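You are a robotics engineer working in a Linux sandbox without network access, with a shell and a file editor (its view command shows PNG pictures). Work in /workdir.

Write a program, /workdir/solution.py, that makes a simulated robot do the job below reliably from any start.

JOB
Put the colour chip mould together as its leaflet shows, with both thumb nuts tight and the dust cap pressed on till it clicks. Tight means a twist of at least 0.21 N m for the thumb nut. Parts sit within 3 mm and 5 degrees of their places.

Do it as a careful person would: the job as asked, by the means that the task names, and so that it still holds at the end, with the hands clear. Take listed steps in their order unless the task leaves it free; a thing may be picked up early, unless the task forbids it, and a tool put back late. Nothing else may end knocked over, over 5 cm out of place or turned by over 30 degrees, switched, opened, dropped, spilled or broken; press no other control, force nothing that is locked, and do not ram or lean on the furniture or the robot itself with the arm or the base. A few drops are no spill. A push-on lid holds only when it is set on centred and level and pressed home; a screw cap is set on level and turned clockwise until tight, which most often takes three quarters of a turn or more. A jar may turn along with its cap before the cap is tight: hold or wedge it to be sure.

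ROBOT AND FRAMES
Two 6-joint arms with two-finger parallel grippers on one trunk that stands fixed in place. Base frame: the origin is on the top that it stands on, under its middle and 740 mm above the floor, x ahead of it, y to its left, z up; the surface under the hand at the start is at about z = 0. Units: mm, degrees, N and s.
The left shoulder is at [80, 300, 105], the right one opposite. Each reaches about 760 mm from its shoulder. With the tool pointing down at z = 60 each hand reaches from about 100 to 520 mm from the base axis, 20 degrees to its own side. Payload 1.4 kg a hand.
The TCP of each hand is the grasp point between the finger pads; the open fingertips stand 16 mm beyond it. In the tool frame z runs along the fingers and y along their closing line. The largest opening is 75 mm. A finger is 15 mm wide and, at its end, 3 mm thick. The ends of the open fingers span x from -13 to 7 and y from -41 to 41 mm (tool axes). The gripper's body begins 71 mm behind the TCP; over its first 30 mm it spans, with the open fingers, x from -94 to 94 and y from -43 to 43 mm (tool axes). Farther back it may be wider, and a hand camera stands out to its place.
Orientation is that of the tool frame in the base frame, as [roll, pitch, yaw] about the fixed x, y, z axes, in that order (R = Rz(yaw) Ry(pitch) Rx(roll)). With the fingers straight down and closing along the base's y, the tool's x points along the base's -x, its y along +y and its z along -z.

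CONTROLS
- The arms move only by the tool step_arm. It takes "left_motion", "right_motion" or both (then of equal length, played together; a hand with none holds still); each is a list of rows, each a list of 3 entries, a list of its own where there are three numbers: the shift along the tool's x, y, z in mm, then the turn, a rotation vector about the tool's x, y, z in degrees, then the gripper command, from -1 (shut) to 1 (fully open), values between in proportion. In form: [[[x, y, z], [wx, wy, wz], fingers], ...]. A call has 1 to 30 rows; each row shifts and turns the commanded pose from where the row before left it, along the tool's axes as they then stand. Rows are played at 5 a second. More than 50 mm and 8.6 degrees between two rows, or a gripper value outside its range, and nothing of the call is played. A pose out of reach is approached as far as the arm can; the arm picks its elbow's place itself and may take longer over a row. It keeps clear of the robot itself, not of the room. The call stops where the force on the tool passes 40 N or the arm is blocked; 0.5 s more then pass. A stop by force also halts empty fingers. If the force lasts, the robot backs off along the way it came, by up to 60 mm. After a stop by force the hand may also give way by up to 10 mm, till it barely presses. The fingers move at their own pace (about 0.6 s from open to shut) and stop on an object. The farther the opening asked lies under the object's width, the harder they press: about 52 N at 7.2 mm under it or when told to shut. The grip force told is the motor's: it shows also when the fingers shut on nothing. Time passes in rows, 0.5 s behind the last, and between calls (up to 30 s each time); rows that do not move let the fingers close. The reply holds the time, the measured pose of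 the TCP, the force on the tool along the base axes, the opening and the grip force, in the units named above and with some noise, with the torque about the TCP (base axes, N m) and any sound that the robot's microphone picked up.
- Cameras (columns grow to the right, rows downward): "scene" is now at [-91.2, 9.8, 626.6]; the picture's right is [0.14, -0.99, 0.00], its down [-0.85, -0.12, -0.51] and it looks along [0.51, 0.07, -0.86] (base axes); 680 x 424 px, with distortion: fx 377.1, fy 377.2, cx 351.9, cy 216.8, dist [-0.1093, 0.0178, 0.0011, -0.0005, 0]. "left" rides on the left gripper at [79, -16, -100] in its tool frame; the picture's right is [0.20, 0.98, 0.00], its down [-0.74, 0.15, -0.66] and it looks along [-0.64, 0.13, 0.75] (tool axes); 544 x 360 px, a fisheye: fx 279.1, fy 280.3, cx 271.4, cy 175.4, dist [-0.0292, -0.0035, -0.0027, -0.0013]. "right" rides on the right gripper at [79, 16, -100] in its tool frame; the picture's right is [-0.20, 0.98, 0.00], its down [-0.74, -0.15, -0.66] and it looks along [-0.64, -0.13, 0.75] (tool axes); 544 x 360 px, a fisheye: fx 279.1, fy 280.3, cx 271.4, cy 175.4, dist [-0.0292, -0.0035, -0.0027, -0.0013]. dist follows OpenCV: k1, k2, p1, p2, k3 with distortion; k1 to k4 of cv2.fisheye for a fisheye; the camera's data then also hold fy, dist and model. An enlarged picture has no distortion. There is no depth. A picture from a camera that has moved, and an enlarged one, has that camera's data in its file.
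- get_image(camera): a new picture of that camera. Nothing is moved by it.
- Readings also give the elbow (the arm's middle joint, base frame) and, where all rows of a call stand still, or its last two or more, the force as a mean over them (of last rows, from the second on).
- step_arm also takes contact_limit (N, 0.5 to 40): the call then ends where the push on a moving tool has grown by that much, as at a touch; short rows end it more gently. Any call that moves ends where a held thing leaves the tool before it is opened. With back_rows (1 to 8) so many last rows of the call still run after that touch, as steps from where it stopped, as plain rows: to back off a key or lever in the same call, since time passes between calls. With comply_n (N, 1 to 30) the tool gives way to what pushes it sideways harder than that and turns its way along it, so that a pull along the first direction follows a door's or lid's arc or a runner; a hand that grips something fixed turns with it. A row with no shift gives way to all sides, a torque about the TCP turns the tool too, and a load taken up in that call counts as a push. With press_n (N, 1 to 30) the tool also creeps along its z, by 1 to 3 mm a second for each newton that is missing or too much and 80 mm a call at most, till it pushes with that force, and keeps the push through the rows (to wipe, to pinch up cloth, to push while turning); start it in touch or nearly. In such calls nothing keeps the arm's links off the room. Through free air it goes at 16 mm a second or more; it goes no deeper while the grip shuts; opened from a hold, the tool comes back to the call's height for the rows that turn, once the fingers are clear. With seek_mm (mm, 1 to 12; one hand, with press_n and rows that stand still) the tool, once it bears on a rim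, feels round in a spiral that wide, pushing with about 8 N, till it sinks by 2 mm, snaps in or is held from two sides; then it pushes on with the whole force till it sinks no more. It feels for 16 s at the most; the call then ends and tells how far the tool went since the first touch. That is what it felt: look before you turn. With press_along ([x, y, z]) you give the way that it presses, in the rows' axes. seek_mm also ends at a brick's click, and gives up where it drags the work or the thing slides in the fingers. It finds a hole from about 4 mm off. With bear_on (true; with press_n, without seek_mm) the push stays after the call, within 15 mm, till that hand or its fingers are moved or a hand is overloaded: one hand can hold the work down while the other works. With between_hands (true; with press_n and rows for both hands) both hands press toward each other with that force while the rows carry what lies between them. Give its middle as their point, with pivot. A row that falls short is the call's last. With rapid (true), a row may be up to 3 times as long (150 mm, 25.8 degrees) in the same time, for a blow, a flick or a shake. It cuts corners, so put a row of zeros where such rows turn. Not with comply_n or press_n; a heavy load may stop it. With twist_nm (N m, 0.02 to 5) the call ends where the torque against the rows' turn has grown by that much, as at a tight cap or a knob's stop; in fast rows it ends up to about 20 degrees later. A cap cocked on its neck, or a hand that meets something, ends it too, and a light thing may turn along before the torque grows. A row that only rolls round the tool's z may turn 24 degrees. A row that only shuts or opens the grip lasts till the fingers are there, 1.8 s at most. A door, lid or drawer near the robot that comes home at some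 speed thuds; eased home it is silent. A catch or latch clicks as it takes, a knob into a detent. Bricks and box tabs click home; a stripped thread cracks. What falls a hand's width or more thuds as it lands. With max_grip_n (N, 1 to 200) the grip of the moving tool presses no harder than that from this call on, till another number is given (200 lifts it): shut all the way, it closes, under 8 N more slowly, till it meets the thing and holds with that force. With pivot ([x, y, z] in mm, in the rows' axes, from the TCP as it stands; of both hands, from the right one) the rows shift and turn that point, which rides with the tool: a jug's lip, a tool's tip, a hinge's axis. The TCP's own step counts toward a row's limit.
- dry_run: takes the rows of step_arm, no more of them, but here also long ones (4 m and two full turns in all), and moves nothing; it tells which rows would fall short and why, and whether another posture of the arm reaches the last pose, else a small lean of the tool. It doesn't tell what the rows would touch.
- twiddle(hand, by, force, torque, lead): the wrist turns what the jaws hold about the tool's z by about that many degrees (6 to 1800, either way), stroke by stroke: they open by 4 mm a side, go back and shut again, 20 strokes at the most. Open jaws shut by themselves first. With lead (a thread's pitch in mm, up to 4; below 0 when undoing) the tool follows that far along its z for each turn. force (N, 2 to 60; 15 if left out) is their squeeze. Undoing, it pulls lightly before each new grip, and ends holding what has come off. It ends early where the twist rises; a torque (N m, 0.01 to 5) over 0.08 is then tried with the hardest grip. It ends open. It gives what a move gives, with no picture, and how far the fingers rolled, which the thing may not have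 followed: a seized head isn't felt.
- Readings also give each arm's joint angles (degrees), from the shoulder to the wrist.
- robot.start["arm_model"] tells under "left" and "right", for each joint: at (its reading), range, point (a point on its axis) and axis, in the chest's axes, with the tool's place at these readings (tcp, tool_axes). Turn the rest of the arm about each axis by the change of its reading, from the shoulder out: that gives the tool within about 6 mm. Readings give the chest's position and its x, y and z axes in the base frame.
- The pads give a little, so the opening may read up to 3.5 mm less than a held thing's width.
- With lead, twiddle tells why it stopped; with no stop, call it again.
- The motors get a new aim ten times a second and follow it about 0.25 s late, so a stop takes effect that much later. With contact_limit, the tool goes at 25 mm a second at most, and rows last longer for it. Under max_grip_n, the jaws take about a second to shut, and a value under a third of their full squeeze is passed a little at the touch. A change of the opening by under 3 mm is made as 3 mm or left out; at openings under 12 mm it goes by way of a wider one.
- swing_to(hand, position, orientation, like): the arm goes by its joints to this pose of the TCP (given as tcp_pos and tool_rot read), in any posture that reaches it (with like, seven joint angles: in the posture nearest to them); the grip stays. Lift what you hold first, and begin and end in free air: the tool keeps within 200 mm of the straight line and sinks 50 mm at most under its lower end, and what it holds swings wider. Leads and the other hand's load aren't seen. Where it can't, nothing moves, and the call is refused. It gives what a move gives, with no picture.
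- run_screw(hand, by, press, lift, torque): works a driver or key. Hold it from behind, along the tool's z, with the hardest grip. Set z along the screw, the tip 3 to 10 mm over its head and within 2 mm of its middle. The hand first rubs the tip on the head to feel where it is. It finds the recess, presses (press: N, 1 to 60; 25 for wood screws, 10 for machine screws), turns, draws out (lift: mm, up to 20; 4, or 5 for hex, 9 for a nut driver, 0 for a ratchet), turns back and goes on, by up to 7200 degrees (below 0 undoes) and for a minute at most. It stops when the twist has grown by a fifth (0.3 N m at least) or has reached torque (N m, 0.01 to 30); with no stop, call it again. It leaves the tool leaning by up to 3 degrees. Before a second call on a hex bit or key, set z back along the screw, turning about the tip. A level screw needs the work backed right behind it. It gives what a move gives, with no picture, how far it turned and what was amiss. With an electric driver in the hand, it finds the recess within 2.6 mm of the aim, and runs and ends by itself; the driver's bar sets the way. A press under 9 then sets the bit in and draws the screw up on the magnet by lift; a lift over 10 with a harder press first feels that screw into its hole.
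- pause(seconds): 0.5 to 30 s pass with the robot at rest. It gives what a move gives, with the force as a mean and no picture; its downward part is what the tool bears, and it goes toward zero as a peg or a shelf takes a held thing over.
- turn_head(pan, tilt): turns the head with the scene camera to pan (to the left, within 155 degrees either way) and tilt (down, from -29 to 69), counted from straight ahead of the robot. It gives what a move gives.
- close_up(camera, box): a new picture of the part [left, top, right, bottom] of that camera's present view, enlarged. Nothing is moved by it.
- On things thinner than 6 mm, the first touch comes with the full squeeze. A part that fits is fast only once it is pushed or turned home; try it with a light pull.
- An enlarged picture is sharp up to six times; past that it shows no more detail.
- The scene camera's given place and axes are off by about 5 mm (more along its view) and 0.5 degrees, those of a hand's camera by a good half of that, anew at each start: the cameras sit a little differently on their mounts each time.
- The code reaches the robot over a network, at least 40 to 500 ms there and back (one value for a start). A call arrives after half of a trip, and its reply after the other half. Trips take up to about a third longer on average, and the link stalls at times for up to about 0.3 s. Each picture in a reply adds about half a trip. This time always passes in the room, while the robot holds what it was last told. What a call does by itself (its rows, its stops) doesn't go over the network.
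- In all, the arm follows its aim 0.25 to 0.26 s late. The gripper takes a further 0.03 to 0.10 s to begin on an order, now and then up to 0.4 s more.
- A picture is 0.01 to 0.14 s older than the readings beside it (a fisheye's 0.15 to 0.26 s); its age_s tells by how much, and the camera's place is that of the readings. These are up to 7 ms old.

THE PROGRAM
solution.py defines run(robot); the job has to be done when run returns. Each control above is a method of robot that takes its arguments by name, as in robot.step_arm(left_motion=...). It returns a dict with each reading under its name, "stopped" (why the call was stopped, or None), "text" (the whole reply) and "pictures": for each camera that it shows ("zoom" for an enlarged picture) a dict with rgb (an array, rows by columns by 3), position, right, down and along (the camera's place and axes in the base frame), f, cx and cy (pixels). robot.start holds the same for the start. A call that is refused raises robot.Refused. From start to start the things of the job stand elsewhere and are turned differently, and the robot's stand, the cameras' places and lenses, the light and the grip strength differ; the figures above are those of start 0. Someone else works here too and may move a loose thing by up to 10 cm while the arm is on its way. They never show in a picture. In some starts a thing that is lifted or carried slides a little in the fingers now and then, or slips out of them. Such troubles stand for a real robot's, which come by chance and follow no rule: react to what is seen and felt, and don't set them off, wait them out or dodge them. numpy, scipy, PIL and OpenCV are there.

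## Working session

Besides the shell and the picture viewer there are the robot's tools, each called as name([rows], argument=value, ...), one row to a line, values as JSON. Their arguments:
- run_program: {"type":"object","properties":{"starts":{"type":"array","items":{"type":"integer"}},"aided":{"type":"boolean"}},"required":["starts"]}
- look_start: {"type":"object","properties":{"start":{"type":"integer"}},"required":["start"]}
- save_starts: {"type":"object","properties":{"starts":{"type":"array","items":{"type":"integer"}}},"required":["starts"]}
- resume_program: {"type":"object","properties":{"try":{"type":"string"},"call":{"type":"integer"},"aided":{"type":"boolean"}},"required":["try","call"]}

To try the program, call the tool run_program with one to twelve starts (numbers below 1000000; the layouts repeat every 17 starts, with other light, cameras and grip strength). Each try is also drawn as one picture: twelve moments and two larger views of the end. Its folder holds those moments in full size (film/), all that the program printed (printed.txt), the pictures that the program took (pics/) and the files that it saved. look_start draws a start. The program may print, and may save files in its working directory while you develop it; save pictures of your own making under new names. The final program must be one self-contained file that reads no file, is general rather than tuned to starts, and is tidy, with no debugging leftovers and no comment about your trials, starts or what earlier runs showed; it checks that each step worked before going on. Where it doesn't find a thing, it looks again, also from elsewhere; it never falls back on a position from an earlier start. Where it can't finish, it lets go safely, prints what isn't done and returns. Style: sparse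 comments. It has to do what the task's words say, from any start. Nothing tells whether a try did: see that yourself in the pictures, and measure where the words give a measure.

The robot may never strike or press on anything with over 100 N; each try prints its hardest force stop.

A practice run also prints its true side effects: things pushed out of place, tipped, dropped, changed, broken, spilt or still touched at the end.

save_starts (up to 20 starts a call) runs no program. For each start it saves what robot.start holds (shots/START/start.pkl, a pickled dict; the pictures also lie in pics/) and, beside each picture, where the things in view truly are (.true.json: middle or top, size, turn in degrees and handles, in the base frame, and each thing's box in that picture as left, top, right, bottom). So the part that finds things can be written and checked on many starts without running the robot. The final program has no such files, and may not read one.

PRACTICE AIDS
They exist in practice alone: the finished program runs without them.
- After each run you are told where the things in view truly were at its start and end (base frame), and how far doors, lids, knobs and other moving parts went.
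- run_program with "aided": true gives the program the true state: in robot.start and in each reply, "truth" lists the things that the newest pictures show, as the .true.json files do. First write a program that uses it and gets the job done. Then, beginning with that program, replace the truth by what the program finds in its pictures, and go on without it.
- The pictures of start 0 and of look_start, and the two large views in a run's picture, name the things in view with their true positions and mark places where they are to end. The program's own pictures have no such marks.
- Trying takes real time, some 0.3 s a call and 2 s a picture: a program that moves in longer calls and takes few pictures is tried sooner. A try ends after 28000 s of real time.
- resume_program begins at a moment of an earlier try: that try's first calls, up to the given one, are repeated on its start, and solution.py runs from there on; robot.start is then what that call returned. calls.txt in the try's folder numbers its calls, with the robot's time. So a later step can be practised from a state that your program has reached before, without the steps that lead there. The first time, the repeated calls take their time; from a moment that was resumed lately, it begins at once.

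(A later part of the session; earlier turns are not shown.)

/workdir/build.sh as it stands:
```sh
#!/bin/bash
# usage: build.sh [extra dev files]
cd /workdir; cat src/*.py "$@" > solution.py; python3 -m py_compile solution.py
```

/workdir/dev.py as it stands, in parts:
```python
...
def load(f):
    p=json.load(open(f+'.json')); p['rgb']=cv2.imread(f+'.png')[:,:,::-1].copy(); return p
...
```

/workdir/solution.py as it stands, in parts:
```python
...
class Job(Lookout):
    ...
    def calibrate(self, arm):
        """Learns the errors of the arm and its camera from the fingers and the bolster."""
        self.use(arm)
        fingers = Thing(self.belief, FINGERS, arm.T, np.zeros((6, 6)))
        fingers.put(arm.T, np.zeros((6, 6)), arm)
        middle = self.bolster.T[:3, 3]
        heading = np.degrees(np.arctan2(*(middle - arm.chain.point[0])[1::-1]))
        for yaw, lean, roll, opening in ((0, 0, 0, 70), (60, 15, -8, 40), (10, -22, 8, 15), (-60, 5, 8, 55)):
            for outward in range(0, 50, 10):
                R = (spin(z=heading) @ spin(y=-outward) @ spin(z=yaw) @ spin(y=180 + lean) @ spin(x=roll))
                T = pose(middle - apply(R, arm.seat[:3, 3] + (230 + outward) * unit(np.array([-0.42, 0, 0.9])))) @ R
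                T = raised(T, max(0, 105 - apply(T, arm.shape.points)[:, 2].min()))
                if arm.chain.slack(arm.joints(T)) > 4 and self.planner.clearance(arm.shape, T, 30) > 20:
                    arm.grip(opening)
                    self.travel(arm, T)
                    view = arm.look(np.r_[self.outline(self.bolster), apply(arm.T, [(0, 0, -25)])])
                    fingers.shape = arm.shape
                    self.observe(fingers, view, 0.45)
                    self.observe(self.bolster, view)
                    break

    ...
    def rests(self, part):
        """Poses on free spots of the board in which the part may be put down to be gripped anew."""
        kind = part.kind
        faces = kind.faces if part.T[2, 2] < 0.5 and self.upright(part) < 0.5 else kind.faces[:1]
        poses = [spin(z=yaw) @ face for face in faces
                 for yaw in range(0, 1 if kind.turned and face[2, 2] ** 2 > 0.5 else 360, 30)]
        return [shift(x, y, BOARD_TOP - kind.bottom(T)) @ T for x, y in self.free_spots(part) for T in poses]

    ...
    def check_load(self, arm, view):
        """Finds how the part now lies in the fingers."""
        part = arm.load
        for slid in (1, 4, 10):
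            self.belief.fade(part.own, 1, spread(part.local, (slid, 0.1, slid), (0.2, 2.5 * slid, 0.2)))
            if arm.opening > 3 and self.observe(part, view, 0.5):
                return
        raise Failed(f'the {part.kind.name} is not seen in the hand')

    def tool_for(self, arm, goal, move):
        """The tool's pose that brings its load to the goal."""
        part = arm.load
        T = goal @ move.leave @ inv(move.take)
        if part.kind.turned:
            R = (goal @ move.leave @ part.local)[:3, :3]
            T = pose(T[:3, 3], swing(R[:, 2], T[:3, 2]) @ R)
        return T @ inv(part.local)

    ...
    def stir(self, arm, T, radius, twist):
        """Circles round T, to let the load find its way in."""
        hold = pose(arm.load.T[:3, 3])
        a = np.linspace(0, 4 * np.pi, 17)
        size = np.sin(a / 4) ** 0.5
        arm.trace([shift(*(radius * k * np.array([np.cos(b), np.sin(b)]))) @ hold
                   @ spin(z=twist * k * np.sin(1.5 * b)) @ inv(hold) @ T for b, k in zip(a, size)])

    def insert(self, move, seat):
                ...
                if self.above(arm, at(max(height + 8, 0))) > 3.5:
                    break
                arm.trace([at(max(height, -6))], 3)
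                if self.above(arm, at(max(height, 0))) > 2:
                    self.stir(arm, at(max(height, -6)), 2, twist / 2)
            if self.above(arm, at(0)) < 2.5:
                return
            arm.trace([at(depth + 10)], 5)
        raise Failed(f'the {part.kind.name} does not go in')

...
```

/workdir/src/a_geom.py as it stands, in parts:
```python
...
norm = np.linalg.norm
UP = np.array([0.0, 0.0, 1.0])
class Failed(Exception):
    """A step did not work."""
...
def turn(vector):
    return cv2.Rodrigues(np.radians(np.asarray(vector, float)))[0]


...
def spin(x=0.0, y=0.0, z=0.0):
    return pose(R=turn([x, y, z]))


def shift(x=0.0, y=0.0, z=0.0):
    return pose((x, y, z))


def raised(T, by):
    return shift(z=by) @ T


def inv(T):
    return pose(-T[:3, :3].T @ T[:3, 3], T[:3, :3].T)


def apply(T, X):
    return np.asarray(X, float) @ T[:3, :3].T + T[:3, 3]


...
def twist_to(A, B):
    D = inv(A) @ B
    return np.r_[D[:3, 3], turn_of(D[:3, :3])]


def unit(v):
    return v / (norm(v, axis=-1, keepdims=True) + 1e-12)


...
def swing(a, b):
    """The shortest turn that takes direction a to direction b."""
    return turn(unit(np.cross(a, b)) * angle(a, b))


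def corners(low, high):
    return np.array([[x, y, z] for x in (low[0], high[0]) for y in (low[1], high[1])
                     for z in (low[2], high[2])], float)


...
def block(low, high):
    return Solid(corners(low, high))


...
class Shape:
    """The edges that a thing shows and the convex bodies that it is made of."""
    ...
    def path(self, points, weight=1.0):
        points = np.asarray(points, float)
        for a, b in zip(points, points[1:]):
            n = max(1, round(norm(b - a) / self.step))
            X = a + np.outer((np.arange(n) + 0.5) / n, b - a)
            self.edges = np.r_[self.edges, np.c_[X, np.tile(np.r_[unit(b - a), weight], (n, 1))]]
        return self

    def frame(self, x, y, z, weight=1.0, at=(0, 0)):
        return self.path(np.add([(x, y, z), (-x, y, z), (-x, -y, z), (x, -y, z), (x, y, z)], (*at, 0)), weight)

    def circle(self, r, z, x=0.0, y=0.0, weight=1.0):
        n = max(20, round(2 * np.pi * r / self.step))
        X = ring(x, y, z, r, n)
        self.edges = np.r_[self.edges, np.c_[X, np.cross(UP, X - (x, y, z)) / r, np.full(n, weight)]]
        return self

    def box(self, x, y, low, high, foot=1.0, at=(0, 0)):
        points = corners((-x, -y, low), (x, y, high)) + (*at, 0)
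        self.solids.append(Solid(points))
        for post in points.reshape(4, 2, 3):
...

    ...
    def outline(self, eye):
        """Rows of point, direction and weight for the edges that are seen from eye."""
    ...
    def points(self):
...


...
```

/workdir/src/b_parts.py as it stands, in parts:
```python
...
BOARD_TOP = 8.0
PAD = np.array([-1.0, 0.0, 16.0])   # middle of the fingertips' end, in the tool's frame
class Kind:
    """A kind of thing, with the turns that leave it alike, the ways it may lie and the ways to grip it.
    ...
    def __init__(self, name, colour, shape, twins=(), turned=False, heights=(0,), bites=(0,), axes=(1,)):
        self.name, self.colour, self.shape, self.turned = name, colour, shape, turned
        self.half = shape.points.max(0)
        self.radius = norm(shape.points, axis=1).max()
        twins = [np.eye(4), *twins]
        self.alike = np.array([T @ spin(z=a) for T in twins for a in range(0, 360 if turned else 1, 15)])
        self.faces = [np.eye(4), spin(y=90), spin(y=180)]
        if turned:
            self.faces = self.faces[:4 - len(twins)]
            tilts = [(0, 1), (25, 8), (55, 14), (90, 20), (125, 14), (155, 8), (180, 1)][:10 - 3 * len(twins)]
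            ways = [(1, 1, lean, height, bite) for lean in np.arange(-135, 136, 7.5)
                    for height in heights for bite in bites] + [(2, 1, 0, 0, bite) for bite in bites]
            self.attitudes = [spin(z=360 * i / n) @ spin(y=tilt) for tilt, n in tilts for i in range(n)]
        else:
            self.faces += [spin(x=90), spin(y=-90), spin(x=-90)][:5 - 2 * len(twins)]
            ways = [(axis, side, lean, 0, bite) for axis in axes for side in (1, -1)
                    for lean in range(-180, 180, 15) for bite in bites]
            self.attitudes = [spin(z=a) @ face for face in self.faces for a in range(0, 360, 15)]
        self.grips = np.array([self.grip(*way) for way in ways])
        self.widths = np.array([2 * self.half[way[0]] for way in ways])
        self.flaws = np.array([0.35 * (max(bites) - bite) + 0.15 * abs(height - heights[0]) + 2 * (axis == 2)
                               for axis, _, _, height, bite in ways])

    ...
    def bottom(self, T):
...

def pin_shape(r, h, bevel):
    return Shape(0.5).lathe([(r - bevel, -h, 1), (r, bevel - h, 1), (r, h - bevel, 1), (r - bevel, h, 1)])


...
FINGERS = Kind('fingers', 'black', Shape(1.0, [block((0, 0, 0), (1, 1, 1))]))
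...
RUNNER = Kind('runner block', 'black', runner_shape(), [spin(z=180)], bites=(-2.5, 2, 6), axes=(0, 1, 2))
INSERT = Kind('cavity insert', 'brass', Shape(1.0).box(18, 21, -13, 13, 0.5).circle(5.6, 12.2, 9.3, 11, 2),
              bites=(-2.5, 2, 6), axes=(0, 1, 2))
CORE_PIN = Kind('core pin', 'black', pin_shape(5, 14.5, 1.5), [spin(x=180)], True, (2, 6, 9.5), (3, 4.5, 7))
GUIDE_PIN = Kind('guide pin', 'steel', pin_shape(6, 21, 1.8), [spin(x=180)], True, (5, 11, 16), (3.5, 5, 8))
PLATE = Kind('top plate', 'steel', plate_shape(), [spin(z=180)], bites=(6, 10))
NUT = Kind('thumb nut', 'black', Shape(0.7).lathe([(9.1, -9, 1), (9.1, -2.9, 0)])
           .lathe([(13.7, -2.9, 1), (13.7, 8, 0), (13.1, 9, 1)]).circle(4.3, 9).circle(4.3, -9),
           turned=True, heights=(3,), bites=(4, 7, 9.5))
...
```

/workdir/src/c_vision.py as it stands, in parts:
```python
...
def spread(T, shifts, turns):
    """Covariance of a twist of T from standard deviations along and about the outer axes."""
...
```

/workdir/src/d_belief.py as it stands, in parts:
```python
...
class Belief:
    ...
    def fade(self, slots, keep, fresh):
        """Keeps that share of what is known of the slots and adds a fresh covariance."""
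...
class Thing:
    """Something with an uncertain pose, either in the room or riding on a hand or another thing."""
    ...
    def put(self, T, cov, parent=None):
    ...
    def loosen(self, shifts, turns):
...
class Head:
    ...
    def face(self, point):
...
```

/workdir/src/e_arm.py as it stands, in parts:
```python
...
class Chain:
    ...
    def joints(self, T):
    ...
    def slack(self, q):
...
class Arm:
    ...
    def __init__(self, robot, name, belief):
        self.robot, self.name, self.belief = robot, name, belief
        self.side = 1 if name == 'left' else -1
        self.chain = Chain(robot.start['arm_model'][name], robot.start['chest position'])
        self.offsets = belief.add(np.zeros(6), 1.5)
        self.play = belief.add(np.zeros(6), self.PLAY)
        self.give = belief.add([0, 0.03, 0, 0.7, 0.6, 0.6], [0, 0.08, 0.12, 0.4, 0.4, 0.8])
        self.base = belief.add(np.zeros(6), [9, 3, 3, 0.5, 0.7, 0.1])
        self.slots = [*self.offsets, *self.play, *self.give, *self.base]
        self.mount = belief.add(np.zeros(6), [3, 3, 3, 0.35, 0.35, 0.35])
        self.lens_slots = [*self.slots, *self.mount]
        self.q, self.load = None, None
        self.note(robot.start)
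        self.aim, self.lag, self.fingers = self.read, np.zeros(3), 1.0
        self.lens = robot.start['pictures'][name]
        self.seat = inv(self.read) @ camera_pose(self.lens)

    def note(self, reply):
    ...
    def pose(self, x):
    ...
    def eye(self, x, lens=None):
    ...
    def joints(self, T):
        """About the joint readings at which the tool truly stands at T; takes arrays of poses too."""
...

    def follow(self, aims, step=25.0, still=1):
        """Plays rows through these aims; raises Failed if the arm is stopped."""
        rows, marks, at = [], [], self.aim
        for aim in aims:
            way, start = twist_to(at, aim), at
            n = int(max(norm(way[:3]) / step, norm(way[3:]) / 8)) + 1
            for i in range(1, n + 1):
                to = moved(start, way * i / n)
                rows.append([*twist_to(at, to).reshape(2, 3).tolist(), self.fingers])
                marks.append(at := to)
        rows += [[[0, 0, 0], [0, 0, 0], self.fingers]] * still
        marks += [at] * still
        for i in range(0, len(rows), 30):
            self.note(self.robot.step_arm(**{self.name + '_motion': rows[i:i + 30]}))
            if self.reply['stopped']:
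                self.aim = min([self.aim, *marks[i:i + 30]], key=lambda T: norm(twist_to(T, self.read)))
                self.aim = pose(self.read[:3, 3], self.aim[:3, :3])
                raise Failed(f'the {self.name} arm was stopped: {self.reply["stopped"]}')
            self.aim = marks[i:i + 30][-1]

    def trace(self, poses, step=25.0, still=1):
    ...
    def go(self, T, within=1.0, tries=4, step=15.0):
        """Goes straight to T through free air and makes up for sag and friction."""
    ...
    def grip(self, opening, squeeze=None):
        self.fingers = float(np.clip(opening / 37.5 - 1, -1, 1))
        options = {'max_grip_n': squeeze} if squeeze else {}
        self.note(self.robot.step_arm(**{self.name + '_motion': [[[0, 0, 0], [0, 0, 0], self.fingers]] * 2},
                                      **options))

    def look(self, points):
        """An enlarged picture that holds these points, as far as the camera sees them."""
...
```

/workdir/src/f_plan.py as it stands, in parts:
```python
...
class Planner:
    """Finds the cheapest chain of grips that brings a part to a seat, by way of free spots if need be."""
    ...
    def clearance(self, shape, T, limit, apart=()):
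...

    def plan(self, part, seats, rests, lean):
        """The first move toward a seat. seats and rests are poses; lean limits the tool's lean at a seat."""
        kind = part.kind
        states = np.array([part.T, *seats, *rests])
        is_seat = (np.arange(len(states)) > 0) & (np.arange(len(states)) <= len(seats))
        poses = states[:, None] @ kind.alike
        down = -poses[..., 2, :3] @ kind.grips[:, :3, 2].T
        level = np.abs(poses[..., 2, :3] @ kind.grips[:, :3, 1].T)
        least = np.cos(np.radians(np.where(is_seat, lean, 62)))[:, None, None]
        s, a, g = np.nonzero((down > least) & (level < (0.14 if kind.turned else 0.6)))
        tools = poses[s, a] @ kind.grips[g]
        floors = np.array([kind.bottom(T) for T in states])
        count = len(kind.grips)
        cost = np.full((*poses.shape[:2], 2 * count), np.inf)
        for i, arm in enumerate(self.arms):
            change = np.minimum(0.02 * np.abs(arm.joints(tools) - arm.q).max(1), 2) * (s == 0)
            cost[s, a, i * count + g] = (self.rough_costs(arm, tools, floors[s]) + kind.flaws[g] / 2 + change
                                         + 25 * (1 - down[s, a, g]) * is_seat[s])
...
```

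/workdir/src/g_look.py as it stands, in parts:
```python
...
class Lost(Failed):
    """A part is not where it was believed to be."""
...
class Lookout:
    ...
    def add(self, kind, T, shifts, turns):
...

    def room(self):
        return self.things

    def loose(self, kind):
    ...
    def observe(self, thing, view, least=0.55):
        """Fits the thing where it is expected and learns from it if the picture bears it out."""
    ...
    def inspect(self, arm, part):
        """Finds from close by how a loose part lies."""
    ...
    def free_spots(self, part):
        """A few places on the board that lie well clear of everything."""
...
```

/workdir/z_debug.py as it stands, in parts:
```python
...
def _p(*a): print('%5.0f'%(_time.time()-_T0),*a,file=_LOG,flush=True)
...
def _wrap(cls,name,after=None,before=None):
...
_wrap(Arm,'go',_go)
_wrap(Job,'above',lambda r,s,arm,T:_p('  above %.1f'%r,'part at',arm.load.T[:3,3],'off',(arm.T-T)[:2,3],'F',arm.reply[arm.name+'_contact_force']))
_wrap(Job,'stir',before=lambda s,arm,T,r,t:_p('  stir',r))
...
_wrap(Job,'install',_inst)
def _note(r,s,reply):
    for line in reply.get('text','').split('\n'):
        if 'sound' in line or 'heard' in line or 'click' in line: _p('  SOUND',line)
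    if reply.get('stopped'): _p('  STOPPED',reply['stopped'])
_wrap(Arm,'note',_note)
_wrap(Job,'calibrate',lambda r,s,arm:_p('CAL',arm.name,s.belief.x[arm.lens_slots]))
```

View /workdir/v/a.png

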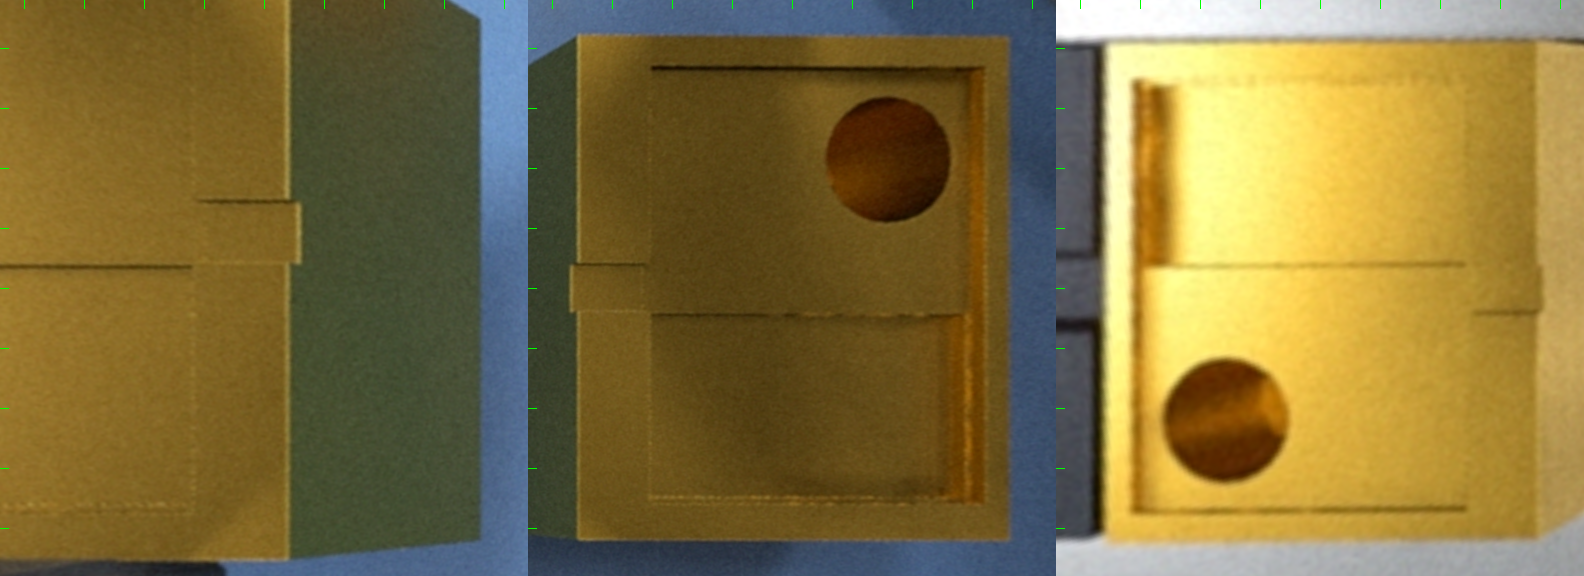

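```bash
cd /workdir && python3 - <<'E'
import re
s=open('src/b_parts.py').read()
s=s.replace('''def pin_shape(r, h, bevel):''','''def insert_shape():
    shape = Shape(1.0).box(18, 21, -13, 13, 0.5).frame(13.9, 18.2, 13, 0.2, (2.1, 0)).circle(5.25, 11.5, 9.3, 11, 2)
    shape.solids = [block((-18, -21, -13), (18, 21, 11.5)), block((-18, 18.2, 11.5), (18, 21, 13)),
                    block((-18, -21, 11.5), (18, -18.2, 13))]
    return shape


def pin_shape(r, h, bevel):''')
s=s.replace('''INSERT = Kind('cavity insert', 'brass', Shape(1.0).box(18, 21, -13, 13, 0.5).circle(5.6, 12.2, 9.3, 11, 2),
              bites=(-2.5, 2, 6), axes=(0, 1, 2))''','''INSERT = Kind('cavity insert', 'brass', insert_shape(), bites=(-2.5, 2, 6), axes=(0, 1, 2))''')
open('src/b_parts.py','w').write(s)

s=open('src/f_plan.py').read()
s=s.replace('''    def plan(self, part, seats, rests, lean):
        """The first move toward a seat. seats and rests are poses; lean limits the tool's lean at a seat."""''','''    def plan(self, part, seats, rests):
        """The first move toward a seat; seats and rests are poses."""''')
s=s.replace('''        down = -poses[..., 2, :3] @ kind.grips[:, :3, 2].T
        level = np.abs(poses[..., 2, :3] @ kind.grips[:, :3, 1].T)
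        least = np.cos(np.radians(np.where(is_seat, lean, 62)))[:, None, None]
''','''        up = np.where(is_seat[:, None, None], kind.alike[:, 2, :3], poses[..., 2, :3])
        down, level = -up @ kind.grips[:, :3, 2].T, np.abs(up @ kind.grips[:, :3, 1].T)
        least = np.cos(np.radians(np.where(is_seat, 16, 62)))[:, None, None]
''')
open('src/f_plan.py','w').write(s)

s=open('src/a_geom.py').read()
s=s.replace('''def inv(T):''','''def drawn_back(T, by):
    """A tool's pose, raised in the plane between its fingers."""
    return pose(by * unit(UP - T[2, 1] * T[:3, 1])) @ T


def inv(T):''')
open('src/a_geom.py','w').write(s)

s=open('src/e_arm.py').read()
s=s.replace('''        self.q, self.load = None, None
''','''        self.q = self.load = self.origin = None
''')
s=s.replace('''    def follow(self, aims, step=25.0, still=1):''','''    def play_rows(self, rows, **options):
        self.note(self.robot.step_arm(**{self.name + '_motion': rows}, **options))

    def follow(self, aims, step=25.0, still=1):''')
s=s.replace('''            self.note(self.robot.step_arm(**{self.name + '_motion': rows[i:i + 30]}))
            if self.reply['stopped']:
                self.aim = min([self.aim, *marks[i:i + 30]], key=lambda T: norm(twist_to(T, self.read)))
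                self.aim = pose(self.read[:3, 3], self.aim[:3, :3])
                raise''','''            self.play_rows(rows[i:i + 30])
            if self.reply['stopped']:
                self.aim = self.read
                raise''')
s=s.replace('''        options = {'max_grip_n': squeeze} if squeeze else {}
        self.note(self.robot.step_arm(**{self.name + '_motion': [[[0, 0, 0], [0, 0, 0], self.fingers]] * 2},
                                      **options))
''','''        self.play_rows([[[0, 0, 0], [0, 0, 0], self.fingers]] * 2, **({'max_grip_n': squeeze} if squeeze else {}))
''')
open('src/e_arm.py','w').write(s)
E
cat > src/h_job.py <<'E'


# ---------------------------------------------------------------- handling

class Seat:
    """A place for a part on a host. The part enters depth mm above it, coming from aside mm along its x."""

    def __init__(self, host, local, depth, aside=0.0):
        self.host, self.local, self.depth, self.aside = host, local, depth, aside
        self.part = None

    @property
    def T(self):
        return self.host.T @ self.local

    def holds(self, part):
        D = inv(self.T) @ part.T @ part.kind.alike
        cosine = D[:, 2, 2] if part.kind.turned else (np.trace(D, axis1=1, axis2=2) - 2) / 2
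        return norm(D[0, :3, 3]) < 2.8 and cosine.max() > np.cos(np.radians(4.5))


class Hands(Lookout):
    """Takes parts and sets them into their seats."""

    def __init__(self, robot):
        super().__init__(robot)
        self.planner = Planner(self.arms, self.room)
        self.parked = set()

    def travel(self, arm, goal, least_lift=0):
        self.parked.discard(arm)
        for leg in self.planner.path(arm, goal, least_lift):
            arm.trace(leg, 45)

    def park(self, arm):
        if arm not in self.parked:
            aside = np.clip(self.board.T[1, 3] + 200 * arm.side, -300, 300)
            heading = spin(z=np.degrees(np.arcsin(aside / 330)))
            self.travel(arm, shift(60, 300 * arm.side) @ heading @ shift(330, 0, 190) @ spin(y=160), 8)
            self.parked.add(arm)

    def use(self, arm):
        for other in self.arms:
            if other is not arm:
                self.park(other)

    def calibrate(self, arm):
        """Learns the errors of the arm and its camera from the fingers and the bolster."""
        self.use(arm)
        fingers = Thing(self.belief, FINGERS, arm.T, np.zeros((6, 6)))
        fingers.put(arm.T, np.zeros((6, 6)), arm)
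        middle = self.bolster.T[:3, 3]
        heading = np.degrees(np.arctan2(*(middle - arm.chain.point[0])[1::-1]))
        for yaw, lean, roll, opening in ((0, 0, 0, 70), (60, 15, -8, 40), (10, -22, 8, 15), (-60, 5, 8, 55)):
            for outward in range(0, 50, 10):
                R = (spin(z=heading) @ spin(y=-outward) @ spin(z=yaw) @ spin(y=180 + lean) @ spin(x=roll))
                T = pose(middle - apply(R, arm.seat[:3, 3] + (230 + outward) * unit(np.array([-0.42, 0, 0.9])))) @ R
                T = raised(T, max(0, 105 - apply(T, arm.shape.points)[:, 2].min()))
                if arm.chain.slack(arm.joints(T)) > 4 and self.planner.clearance(arm.shape, T, 30) > 20:
                    arm.grip(opening)
                    self.travel(arm, T)
                    view = arm.look(np.r_[self.outline(self.bolster), apply(arm.T, [(0, 0, -25)])])
                    fingers.shape = arm.shape
                    self.observe(fingers, view, 0.45)
                    self.observe(self.bolster, view)
                    break

    def rests(self, part):
        """Poses on free spots of the board in which the part may be put down to be gripped anew."""
        kind = part.kind
        faces = kind.faces if (part.T @ kind.alike)[:, 2, 2].max() < 0.5 else kind.faces[:1]
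        poses = [spin(z=yaw) @ face for face in faces
                 for yaw in range(0, 1 if kind.turned and face[2, 2] ** 2 > 0.5 else 360, 30)]
        return [shift(x, y, BOARD_TOP - kind.bottom(T)) @ T for x, y in self.free_spots(part) for T in poses]

    def plan(self, part, seats):
        return self.planner.plan(part, [seat.T for seat in seats], self.rests(part))

    def approach(self, part, seats):
        """Looks at the part from close by and settles on a way to grip it."""
        move = self.plan(part, seats)
        for _ in range(4):
            arm, hover = move.arm, drawn_back(part.T @ move.take, Planner.HOVER)
            self.use(arm)
            self.travel(arm, hover)
            arm.grip(min(75, move.width + 25))
            self.inspect(arm, part)
            move = self.plan(part, seats)
            off = twist_to(hover, drawn_back(part.T @ move.take, Planner.HOVER))
            if move.arm is arm and norm(off[:3]) < 25 and norm(off[3:]) < 25:
                return move
        raise Lost(part)

    def take(self, part, move):
        arm = move.arm

        def at(height):
            return drawn_back(part.T @ move.take, height)

        arm.grip(move.opening[0])
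        arm.go(at(Planner.HOVER - 10), 3)
        arm.go(at(apply(part.T, part.shape.points)[:, 2].max() - apply(at(0), PAD)[2] + 7), 1.5)
        part.loosen((1, 1, 0), (0, 0, 1))
        if not self.observe(part, arm.look(self.outline(part, 4))):
            raise Lost(part)
        arm.go(at(4), 1.0)
        arm.go(at(0), 0.8)
        arm.grip(0, part.kind.squeeze)
        if abs(arm.opening - move.width + 1.5) > 3.5:
            arm.grip(move.opening[0])
            raise Lost(part)
        held, closing = inv(arm.T) @ part.T, move.take[:3, 1]
        held = pose(held[:3, 3] * (1, 0, 1), swing(held[:3, :3] @ closing, (0, 1, 0)) @ held[:3, :3])
        part.put(arm.T @ held, spread(held, (1.2, 0.3, 1.2), (0.7, 2, 0.7)), arm)
        arm.load, arm.origin = part, arm.T
        arm.go(drawn_back(arm.T, Planner.HOVER), 3, step=12)
        self.check_load(arm, arm.look(self.outline(part, 6)))

    def check_load(self, arm, view):
        """Finds how the part now lies in the fingers."""
        part = arm.load
        for slid in (1, 4, 10):
            self.belief.fade(part.own, 1, spread(part.local, (slid, 0.1, slid), (0.2, 2.5 * slid, 0.2)))
            if arm.opening > 3 and self.observe(part, view, 0.5):
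                return
        raise Failed(f'the {part.kind.name} is not seen in the hand')

    def tool_for(self, goal, move):
        """The tool's pose that brings its load to the goal."""
        part = move.arm.load
        T = goal @ move.leave @ inv(move.take)
        if part.kind.turned:
            R = (goal @ move.leave @ part.local)[:3, :3]
            T = pose(T[:3, 3], swing(R[:, 2], T[:3, 2]) @ R)
        return T @ inv(part.local)

    def release(self, arm, opening, up=UP):
        part, arm.load, arm.lag = arm.load, None, np.zeros(3)
        part.put(part.T, spread(part.T, 2, 3))
        arm.trace([raised(arm.T, -1)])
        arm.grip(opening)
        arm.trace([pose(up * (Planner.HOVER + 5)) @ arm.T], 8)

    def lower(self, arm, T, spare):
        """Lowers the load toward the tool's pose T till it bears on something."""
        arm.go(raised(T, spare), 1.5)
        for height in np.linspace(spare, -4, int(spare / 6) + 2)[1:]:
            arm.trace([raised(T, height)], 2.5)
            if arm.T[2, 3] - T[2, 3] > height + 5:
                break

    def put_down(self, move):
        arm = move.arm
        self.travel(arm, raised(self.tool_for(move.goal, move), Planner.HOVER - 15))
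        self.check_load(arm, arm.look(self.outline(arm.load, 6)))
        self.lower(arm, self.tool_for(move.goal, move), 5)
        self.release(arm, move.opening[1])

    def put_back(self, arm):
        """Returns the load to where it was taken; forgets it if it has left the fingers."""
        part = arm.load
        arm.grip(0)
        if arm.opening < 3:
            arm.load = None
            self.forget(part)
            return
        arm.trace([raised(arm.T, 30)], 8)
        self.travel(arm, raised(arm.origin, Planner.HOVER))
        self.lower(arm, arm.origin, 20)
        self.release(arm, arm.opening + 10)

    def find_host(self, host, view):
        for shifted in (0.5, 4, 12):
            self.bolster.loosen((shifted, shifted, 0), (0, 0, shifted / 2))
            if self.observe(self.bolster, view, 0.5):
                return host is self.bolster or self.observe(host, view)
        raise Lost(self.bolster)

    def stir(self, arm, T, radius):
        """Circles round T, to let the load find its way in."""
        hold, kind = pose(arm.load.T[:3, 3]), arm.load.kind
        twist = 0 if kind.turned else 50 * radius / kind.radius ** 1.2
        a = np.linspace(0, 4 * np.pi, 17)
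        size = np.abs(np.sin(a / 4)) ** 0.5
        arm.trace([shift(*(radius * k * np.array([np.cos(b), np.sin(b)]))) @ hold
                   @ spin(z=twist * k * np.sin(1.5 * b)) @ inv(hold) @ T for b, k in zip(a, size)])

    def height(self, arm, seat):
        return apply(inv(seat.T), arm.load.T[:3, 3])[2]

    def push_in(self, arm, seat, at):
        """Lowers the load step by step; the soft arm presses with about 0.7 N for each mm that it lags."""
        height, stuck = self.height(arm, seat), 0
        while height > (2.3 if stuck else 1.0):
            inside = height < seat.depth - 3
            if stuck > 2 + inside:
                return False
            if stuck:
                self.stir(arm, at(height - (1 + 6 * stuck if inside else 4.5)), 2 if inside else 1 + 1.5 * stuck)
            else:
                arm.trace([at(max(height - (12 if inside else 8), -5))], 3)
            height, before = self.height(arm, seat), height
            stuck = 0 if height < before - 1.5 else stuck + 1
        return True

    def insert(self, move, seat):
        arm, part, depth = move.arm, move.arm.load, seat.depth

        def at(height, aside=0.0):
            return self.tool_for(seat.T @ shift(aside, 0, height), move)

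        def sight(points):
            view = arm.look(np.r_[points, self.outline(part, 3)])
            self.check_load(arm, view)
            self.find_host(seat.host, view)

        top = apply(self.bolster.T, self.bolster.shape.points)[:, 2].max()
        self.travel(arm, at(max(depth + 25, top + 8 - part.kind.bottom(seat.T)), seat.aside))
        sight(self.outline(self.bolster))
        for _ in range(4):
            if arm.chain.slack(arm.joints(at(0))) < 1 or self.planner.clearance(arm.shape, at(0), 1, [part]) < -1:
                raise Failed(f'the {part.kind.name} has slid too far in the fingers')
            arm.go(at(depth + 7 + 4 * seat.aside, seat.aside), 1.2, step=8)
            sight(apply(seat.T, corners(-part.kind.half - 15, part.kind.half + 15)))
            if seat.aside:
                arm.go(at(depth + 6, seat.aside), 1.2, 2, step=6)
            for height in (4, 2.5):
                arm.go(at(depth + height, -0.1 * seat.aside), 0.5, 2)
            if self.push_in(arm, seat, at):
                return
            arm.trace([at(depth + 8)], 5)
        raise Failed(f'the {part.kind.name} does not go in')

    def confirm(self, arm, part, seat):
        """Looks whether the part sits in the seat, and if so notes that."""
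        view = arm.look(np.r_[self.outline(part, 30)])
        nearest = min(seat.T @ part.kind.alike, key=lambda T: norm(twist_to(T, part.T)[3:]))
        part.put(nearest, spread(nearest, (0.8, 0.8, 1.5), 1.2), seat.host)
        self.find_host(seat.host, view)
        if self.observe(part, view) and seat.holds(part):
            seat.part = part
        else:
            part.put(part.T, spread(part.T, 3, 5))
E
cat > src/i_job.py <<'E'


# ---------------------------------------------------------------- the job

class Job(Hands):
    def recover(self, trouble):
        """Frees the hands after a mishap and finds what has gone astray."""
        for arm in self.arms:
            if arm.load:
                self.put_back(arm)
            elif arm not in self.parked:
                arm.trace([drawn_back(arm.T, np.clip(110 - arm.T[2, 3], 0, 50))], 10)
        if isinstance(trouble, Lost):
            self.forget(trouble.part)

    def install(self, kind, seats):
        """Brings a part of this kind one move nearer to one of the seats."""
        self.find(kind)
        part = min(self.loose(kind), key=lambda part: self.plan(part, seats).cost)
        move = self.approach(part, seats)
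        self.take(part, move)
        if move.seat is None:
            self.put_down(move)
        else:
            seat = seats[move.seat]
            self.insert(move, seat)
            self.release(move.arm, move.opening[1], seat.T[:3, 2])
            self.confirm(move.arm, part, seat)

    def fill(self, kind, seats):
        trouble = None
        for _ in range(6 + 5 * len(seats)):
            try:
                if trouble:
                    self.recover(trouble)
                trouble = None
                self.install(kind, [seat for seat in seats if not seat.part])
            except Failed as failure:
                trouble = failure
            if all(seat.part for seat in seats):
                return [seat.part for seat in seats]
        raise Failed(f'the {kind.name} is not in its place')

    def assemble(self):
        self.survey()
        for arm in self.arms:
            self.calibrate(arm)
        bolster, ends = self.bolster, (np.eye(4), spin(z=180))
        self.fill(RUNNER, [Seat(bolster, shift(z=1), 12)])
        inserts = self.fill(INSERT, [Seat(bolster, end @ shift(28.5, 0, 1), 12, 3.5) for end in ends])
        self.fill(CORE_PIN, [Seat(insert, shift(9.3, 11, 13.5), 12.5) for insert in inserts])
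        self.fill(GUIDE_PIN, [Seat(bolster, end @ shift(58, -16, 9), 12) for end in ends])
        plate, = self.fill(PLATE, [Seat(bolster, shift(z=21), 32.3)])
        self.fill(NUT, [Seat(bolster, end @ shift(80, 0, 43), 12.3) for end in ends])


def run(robot):
    try:
        Job(robot).assemble()
    except Failed as trouble:
        print('Not done:', trouble)
E
python3 - <<'E'
s=open('/workdir/src/b_parts.py').read()
s=s.replace('''        self.half = shape.points.max(0)
''','''        self.squeeze = 12 if colour == 'red' else 200
        self.half = shape.points.max(0)
''')
open('/workdir/src/b_parts.py','w').write(s)
s=open('/workdir/src/g_look.py').read()
s=s.replace('''    def room(self):''','''    def forget(self, thing):
        if thing in self.things and thing is not self.bolster:
            self.things.remove(thing)

    def room(self):''')
open('/workdir/src/g_look.py','w').write(s)
s=open('/workdir/z_debug.py').read()
i=s.index("_wrap(Job,'above'"); j=s.index("def _note")
s=s[:i]+'''_wrap(Hands,'height',lambda r,s,arm,seat:_p('  height %.1f'%r,'off',apply(inv(seat.T),arm.load.T[:3,3])[:2],'F',arm.reply[arm.name+'_contact_force']))
_wrap(Hands,'stir',before=lambda s,arm,T,r:_p('  stir',r))
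_wrap(Hands,'check_load',lambda r,s,arm,v:_p('  held',arm.load.local[:3,3],'axis',arm.load.local[:3,2]*57.3))
def _inst(r,s,arm,part,seat): _p('INSTALLED' if seat.part else 'NOT SEATED',part.kind.name,twist_to(seat.T,part.T),'clock',arm.reply['clock'],'call',_CALLS[0])
_wrap(Hands,'confirm',_inst)
_wrap(Job,'recover',before=lambda s,t:_p('TROUBLE',t,'call',_CALLS[0]))
_CALLS=[0]
class _Count:
    def __init__(s,r): s._r=r
    def __getattr__(s,n):
        f=getattr(s._r,n)
        if n in('start','Refused'): return f
        def g(*a,**k):
            _CALLS[0]+=1;return f(*a,**k)
        return g
_run=run
def run(robot): _run(_Count(robot))
'''+s[j:]
s=s.replace("_wrap(Job,'calibrate'","_wrap(Hands,'calibrate'")
open('/workdir/z_debug.py','w').write(s)
s=open('/workdir/z_truth.py').read()
s+='''
def _find(self,kind):
    if self.loose(kind): return
    for arm in self.arms: self.park(arm)
    for t in self.robot.get_image(camera='scene')['truth']:
        if t['name']==kind.name and all(norm(o.T[:3,3]-t['centre'])>8 for o in self.things if o.kind is kind):
            self.add(kind,pose(t['centre'],turn([0,0,t.get('yaw',0)]))@spin(y=t['tilt'] if kind.turned else 0),3,5)
    if not self.loose(kind): raise Failed('not found')
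Job.find=_find
_push=Hands.push_in
def _push2(self,arm,seat,at):
    return _push(self,arm,seat,at) or self.height(arm,seat)<seat.depth-5
Hands.push_in=_push2
_conf=Hands.confirm
def _conf2(self,arm,part,seat):
    T=part.T
    _conf(self,arm,part,seat)
    th=self.robot.get_image(camera=arm.name)['truth']
    _p('  TRUTH',[(t['name'],t['centre'],t.get('yaw'),t.get('tilt')) for t in th if t['name'] in(part.kind.name,'mould bolster')])
    if not seat.part and part.kind in (CORE_PIN,GUIDE_PIN,NUT):
        part.put(T,spread(T,1,2),seat.host);seat.part=part
Hands.confirm=_conf2
'''
open('/workdir/z_truth.py','w').write(s)
E
./build.sh z_truth.py z_debug.py && cat exp4.py | head -40 && cat runs/009_start14/printed.txt | cut -c1-200 | head -40
```

```text
import pickle
def run(robot):
    S=robot.start;h='right'
    cmd=[read_pose(S,h)];ch=Chain(S['arm_model'][h],np.array(S['chest position']))
    log=[]
    def play(Ts,tag,g=-1,mm=25,still=0,**k):
        rows=[]
        for T in Ts: rows+=rows_between(cmd[0],T,g,mm,8);cmd[0]=T
        rows+=[[[0,0,0],[0,0,0],g]]*still
        r=robot.step_arm(right_motion=rows,**k)
        log.append(dict(tag=tag,cmd=cmd[0],read=read_pose(r,h),r={k:v for k,v in r.items() if k not in('pictures','truth')}))
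        return r
    rng=np.random.default_rng(0)
    T0=tool([300,-150,130],40,0);play([T0],'go');q0=ch.ik(T0)
    for d in(1,-1,1):
        for i in range(12):
            q0=q0+d*np.array([.1,.1,.1,.15,.15,.15]);play([ch.fk(q0)],'stair')
    for i in range(3): play([cmd[0]],'rest')
    for i in range(25):
        q0=ch.ik(T0)+rng.normal(size=6)*.6;play([ch.fk(q0)],'rand')
    amp=np.array([.6,.6,.6,1,1,1])
    for i in range(10):
        q0=ch.ik(T0)+rng.normal(size=6)*.6;play([ch.fk(q0+amp*a) for a in(1,-.85,.7,-.55,.4,-.3,.2,-.1,0)],'dither')
    for i in range(10):
        q0=ch.ik(T0)+rng.normal(size=6)*.6;play([ch.fk(q0+amp*a) for a in(2,2,1.5,1,.7,.4,.2,.1,0)],'oneway')
    T=tool([300,-135,40],0,0);play([tool([300,-135,130],0,0),T],'go')
    for z in range(38,8,-2):
        r=play([tool([300,-135,z],0,0)],'press')
        if r['stopped']:break
    play([T],'go');cmd[0]=T
    for lim in(2,4,8):
        r=play([tool([300,-135,10],0,0)],'touch%d'%lim,mm=2,contact_limit=lim);print(r['text'][:700])
        cmd[0]=read_pose(r,h)
        play([cmd[0]],'after');play([cmd[0]],'after');play([T],'go');play([T],'go')
    pickle.dump(dict(log=log,start=S),open('log.pkl','wb'))
clock: 116.0
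left_tcp_pos: [398.1, 296.9, 109.4]
left_tool_rot: [-179.7, -1.0, -179.9]
left_contact_force: [0.2, 0.0, 0.2]
left_ft_torque: [0.01, -0.03, 0.01]
left_opening: 75.0
left_grasp_force: 0.0
left_joint angles: [0.3, 25.6, 0.0, 76.9, 78.6, 89.7, 0.4]
left_elbow: [193.9, 299.0, 342.9]
right_tcp_pos: [299.2, -135.2, 27.2]
right_tool_rot: [179.9, -0.1, 180.0]
right_contact_force: [-0.3, -0.2, 0.5]
right_ft_torque: [0.01, 0.0, -0.02]
right_opening: 0.0
right_grasp_force: 36.8
right_joint angles: [30.1, 16.0, 0.0, 109.0, 55.0, 89.8, 30.1]
right_elbow: [140.1, -253.0, 359.1]
right joints allow a turn about the tool's z of: [90.0, -160.0]
chest position: [-0.4, -0.0, 105.0]
chest axes: [[1.
clock: 121.6
left_tcp_pos: [398.1, 297.0, 109.4]
left_tool_rot: [-179.7, -1.0, -179.9]
left_contact_force: [-0.8, 0.0, 0.2]
left_ft_torque: [-0.01, 0.0, 0.01]
left_opening: 75.0
left_grasp_force: 0.1
left_joint angles: [0.3, 25.6, 0.0, 76.9, 78.6, 89.7, 0.4]
left_elbow: [193.9, 299.0, 342.9]
right_tcp_pos: [301.4, -133.6, 26.8]
right_tool_rot: [179.7, 0.0, -179.9]
right_contact_force: [0.7, -0.7, 0.7]
right_ft_torque: [0.0, 0.04, 0.0]
right_opening: 0.0
right_grasp_force: 36.2
right_joint angles: [30.1, 16.5, 0.0, 108.5, 54.9, 89.8, 30.0]
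right_elbow: [141.9, -252.0, 357.9]
right joints allow a turn about the tool's z of: [90.0, -160.0]
chest position: [-0.4, -0.0, 105.0]
chest axes: [[1.0, 
```

```bash
cd /workdir && ./build.sh z_truth.py z_debug.py && wc -l solution.py && ls src && python3 -c "
import dev"
```

```text
1485 solution.py
a_geom.py
b_parts.py
c_vision.py
d_belief.py
e_arm.py
f_plan.py
g_look.py
h_job.py
i_job.py
```

run_program(starts=[5], aided=true)

```text
start 5: the program ran to its end; ended at 1320 s after 539 calls; force stops 0; side effects: none; picture: runs/012_start5/film.png
truly, at the start (base frame, mm): mould bolster middle [245.0, 15.0, 42.0], turned -90.0 degrees; cavity insert middle [325.0, 260.0, 21.0], turned 32.0 degrees; guide pin middle [438.0, 51.0, 29.0], turned -82.0 degrees; core pin middle [457.0, 313.0, 23.0], turned 85.0 degrees; cavity insert middle [331.0, 187.0, 21.0], turned -41.0 degrees; guide pin middle [450.0, 135.0, 29.0], turned -58.0 degrees; core pin middle [471.0, 221.0, 15.0], turned 32.0 degrees; runner block middle [89.0, 58.0, 13.0], turned -96.0 degrees; top plate middle [390.0, -5.0, 23.0], turned -90.0 degrees; sprue bush middle [299.0, -175.0, 25.0], turned -95.0 degrees; locating ring middle [394.0, -260.0, 14.0], turned -96.0 degrees; dust cap middle [311.0, -269.0, 16.0], turned -100.0 degrees; thumb nut middle [156.0, -70.0, 10.0], turned -94.0 degrees; thumb nut middle [213.0, -179.0, 17.0], turned -178.0 degrees; orange t-shirt middle [353.0, 464.0, 32.0], its own corners (two of the hem, then the upper outer ends) [[393.0, 417.0, 2.0], [353.0, 481.0, 1.0], [372.0, 575.0, 7.0], [422.0, 495.0, 13.0]], the middle of its top edge [374.0, 584.0, 4.0], 19% lying open; folded orange t-shirt middle [281.0, -428.0, 31.0],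 turned -89.0 degrees
truly, at the end (base frame, mm): mould bolster middle [245.0, 15.0, 42.0], turned -90.0 degrees; cavity insert middle [245.0, -12.0, 31.0], turned -90.0 degrees; guide pin middle [438.0, 51.0, 29.0], turned -82.0 degrees; core pin middle [457.0, 313.0, 23.0], turned 85.0 degrees; cavity insert middle [350.0, 195.0, 26.0], turned -4.0 degrees; guide pin middle [450.0, 135.0, 29.0], turned -58.0 degrees; runner block middle [245.0, 16.0, 31.0], turned -90.0 degrees; top plate middle [390.0, -5.0, 23.0], turned -90.0 degrees; sprue bush middle [299.0, -175.0, 25.0], turned -95.0 degrees; locating ring middle [394.0, -260.0, 14.0], turned -96.0 degrees; dust cap middle [311.0, -269.0, 16.0], turned -100.0 degrees; thumb nut middle [156.0, -70.0, 10.0], turned -94.0 degrees; thumb nut middle [213.0, -179.0, 17.0], turned -178.0 degrees; folded orange t-shirt middle [281.0, -428.0, 31.0], turned -89.0 degrees; blue kit board middle [315.0, 15.0, 12.0], turned -90.0 degrees; folded orange t-shirt middle [279.0, -436.0, 10.0], turned -91.0 degrees
Not done: the cavity insert is not in its place
```

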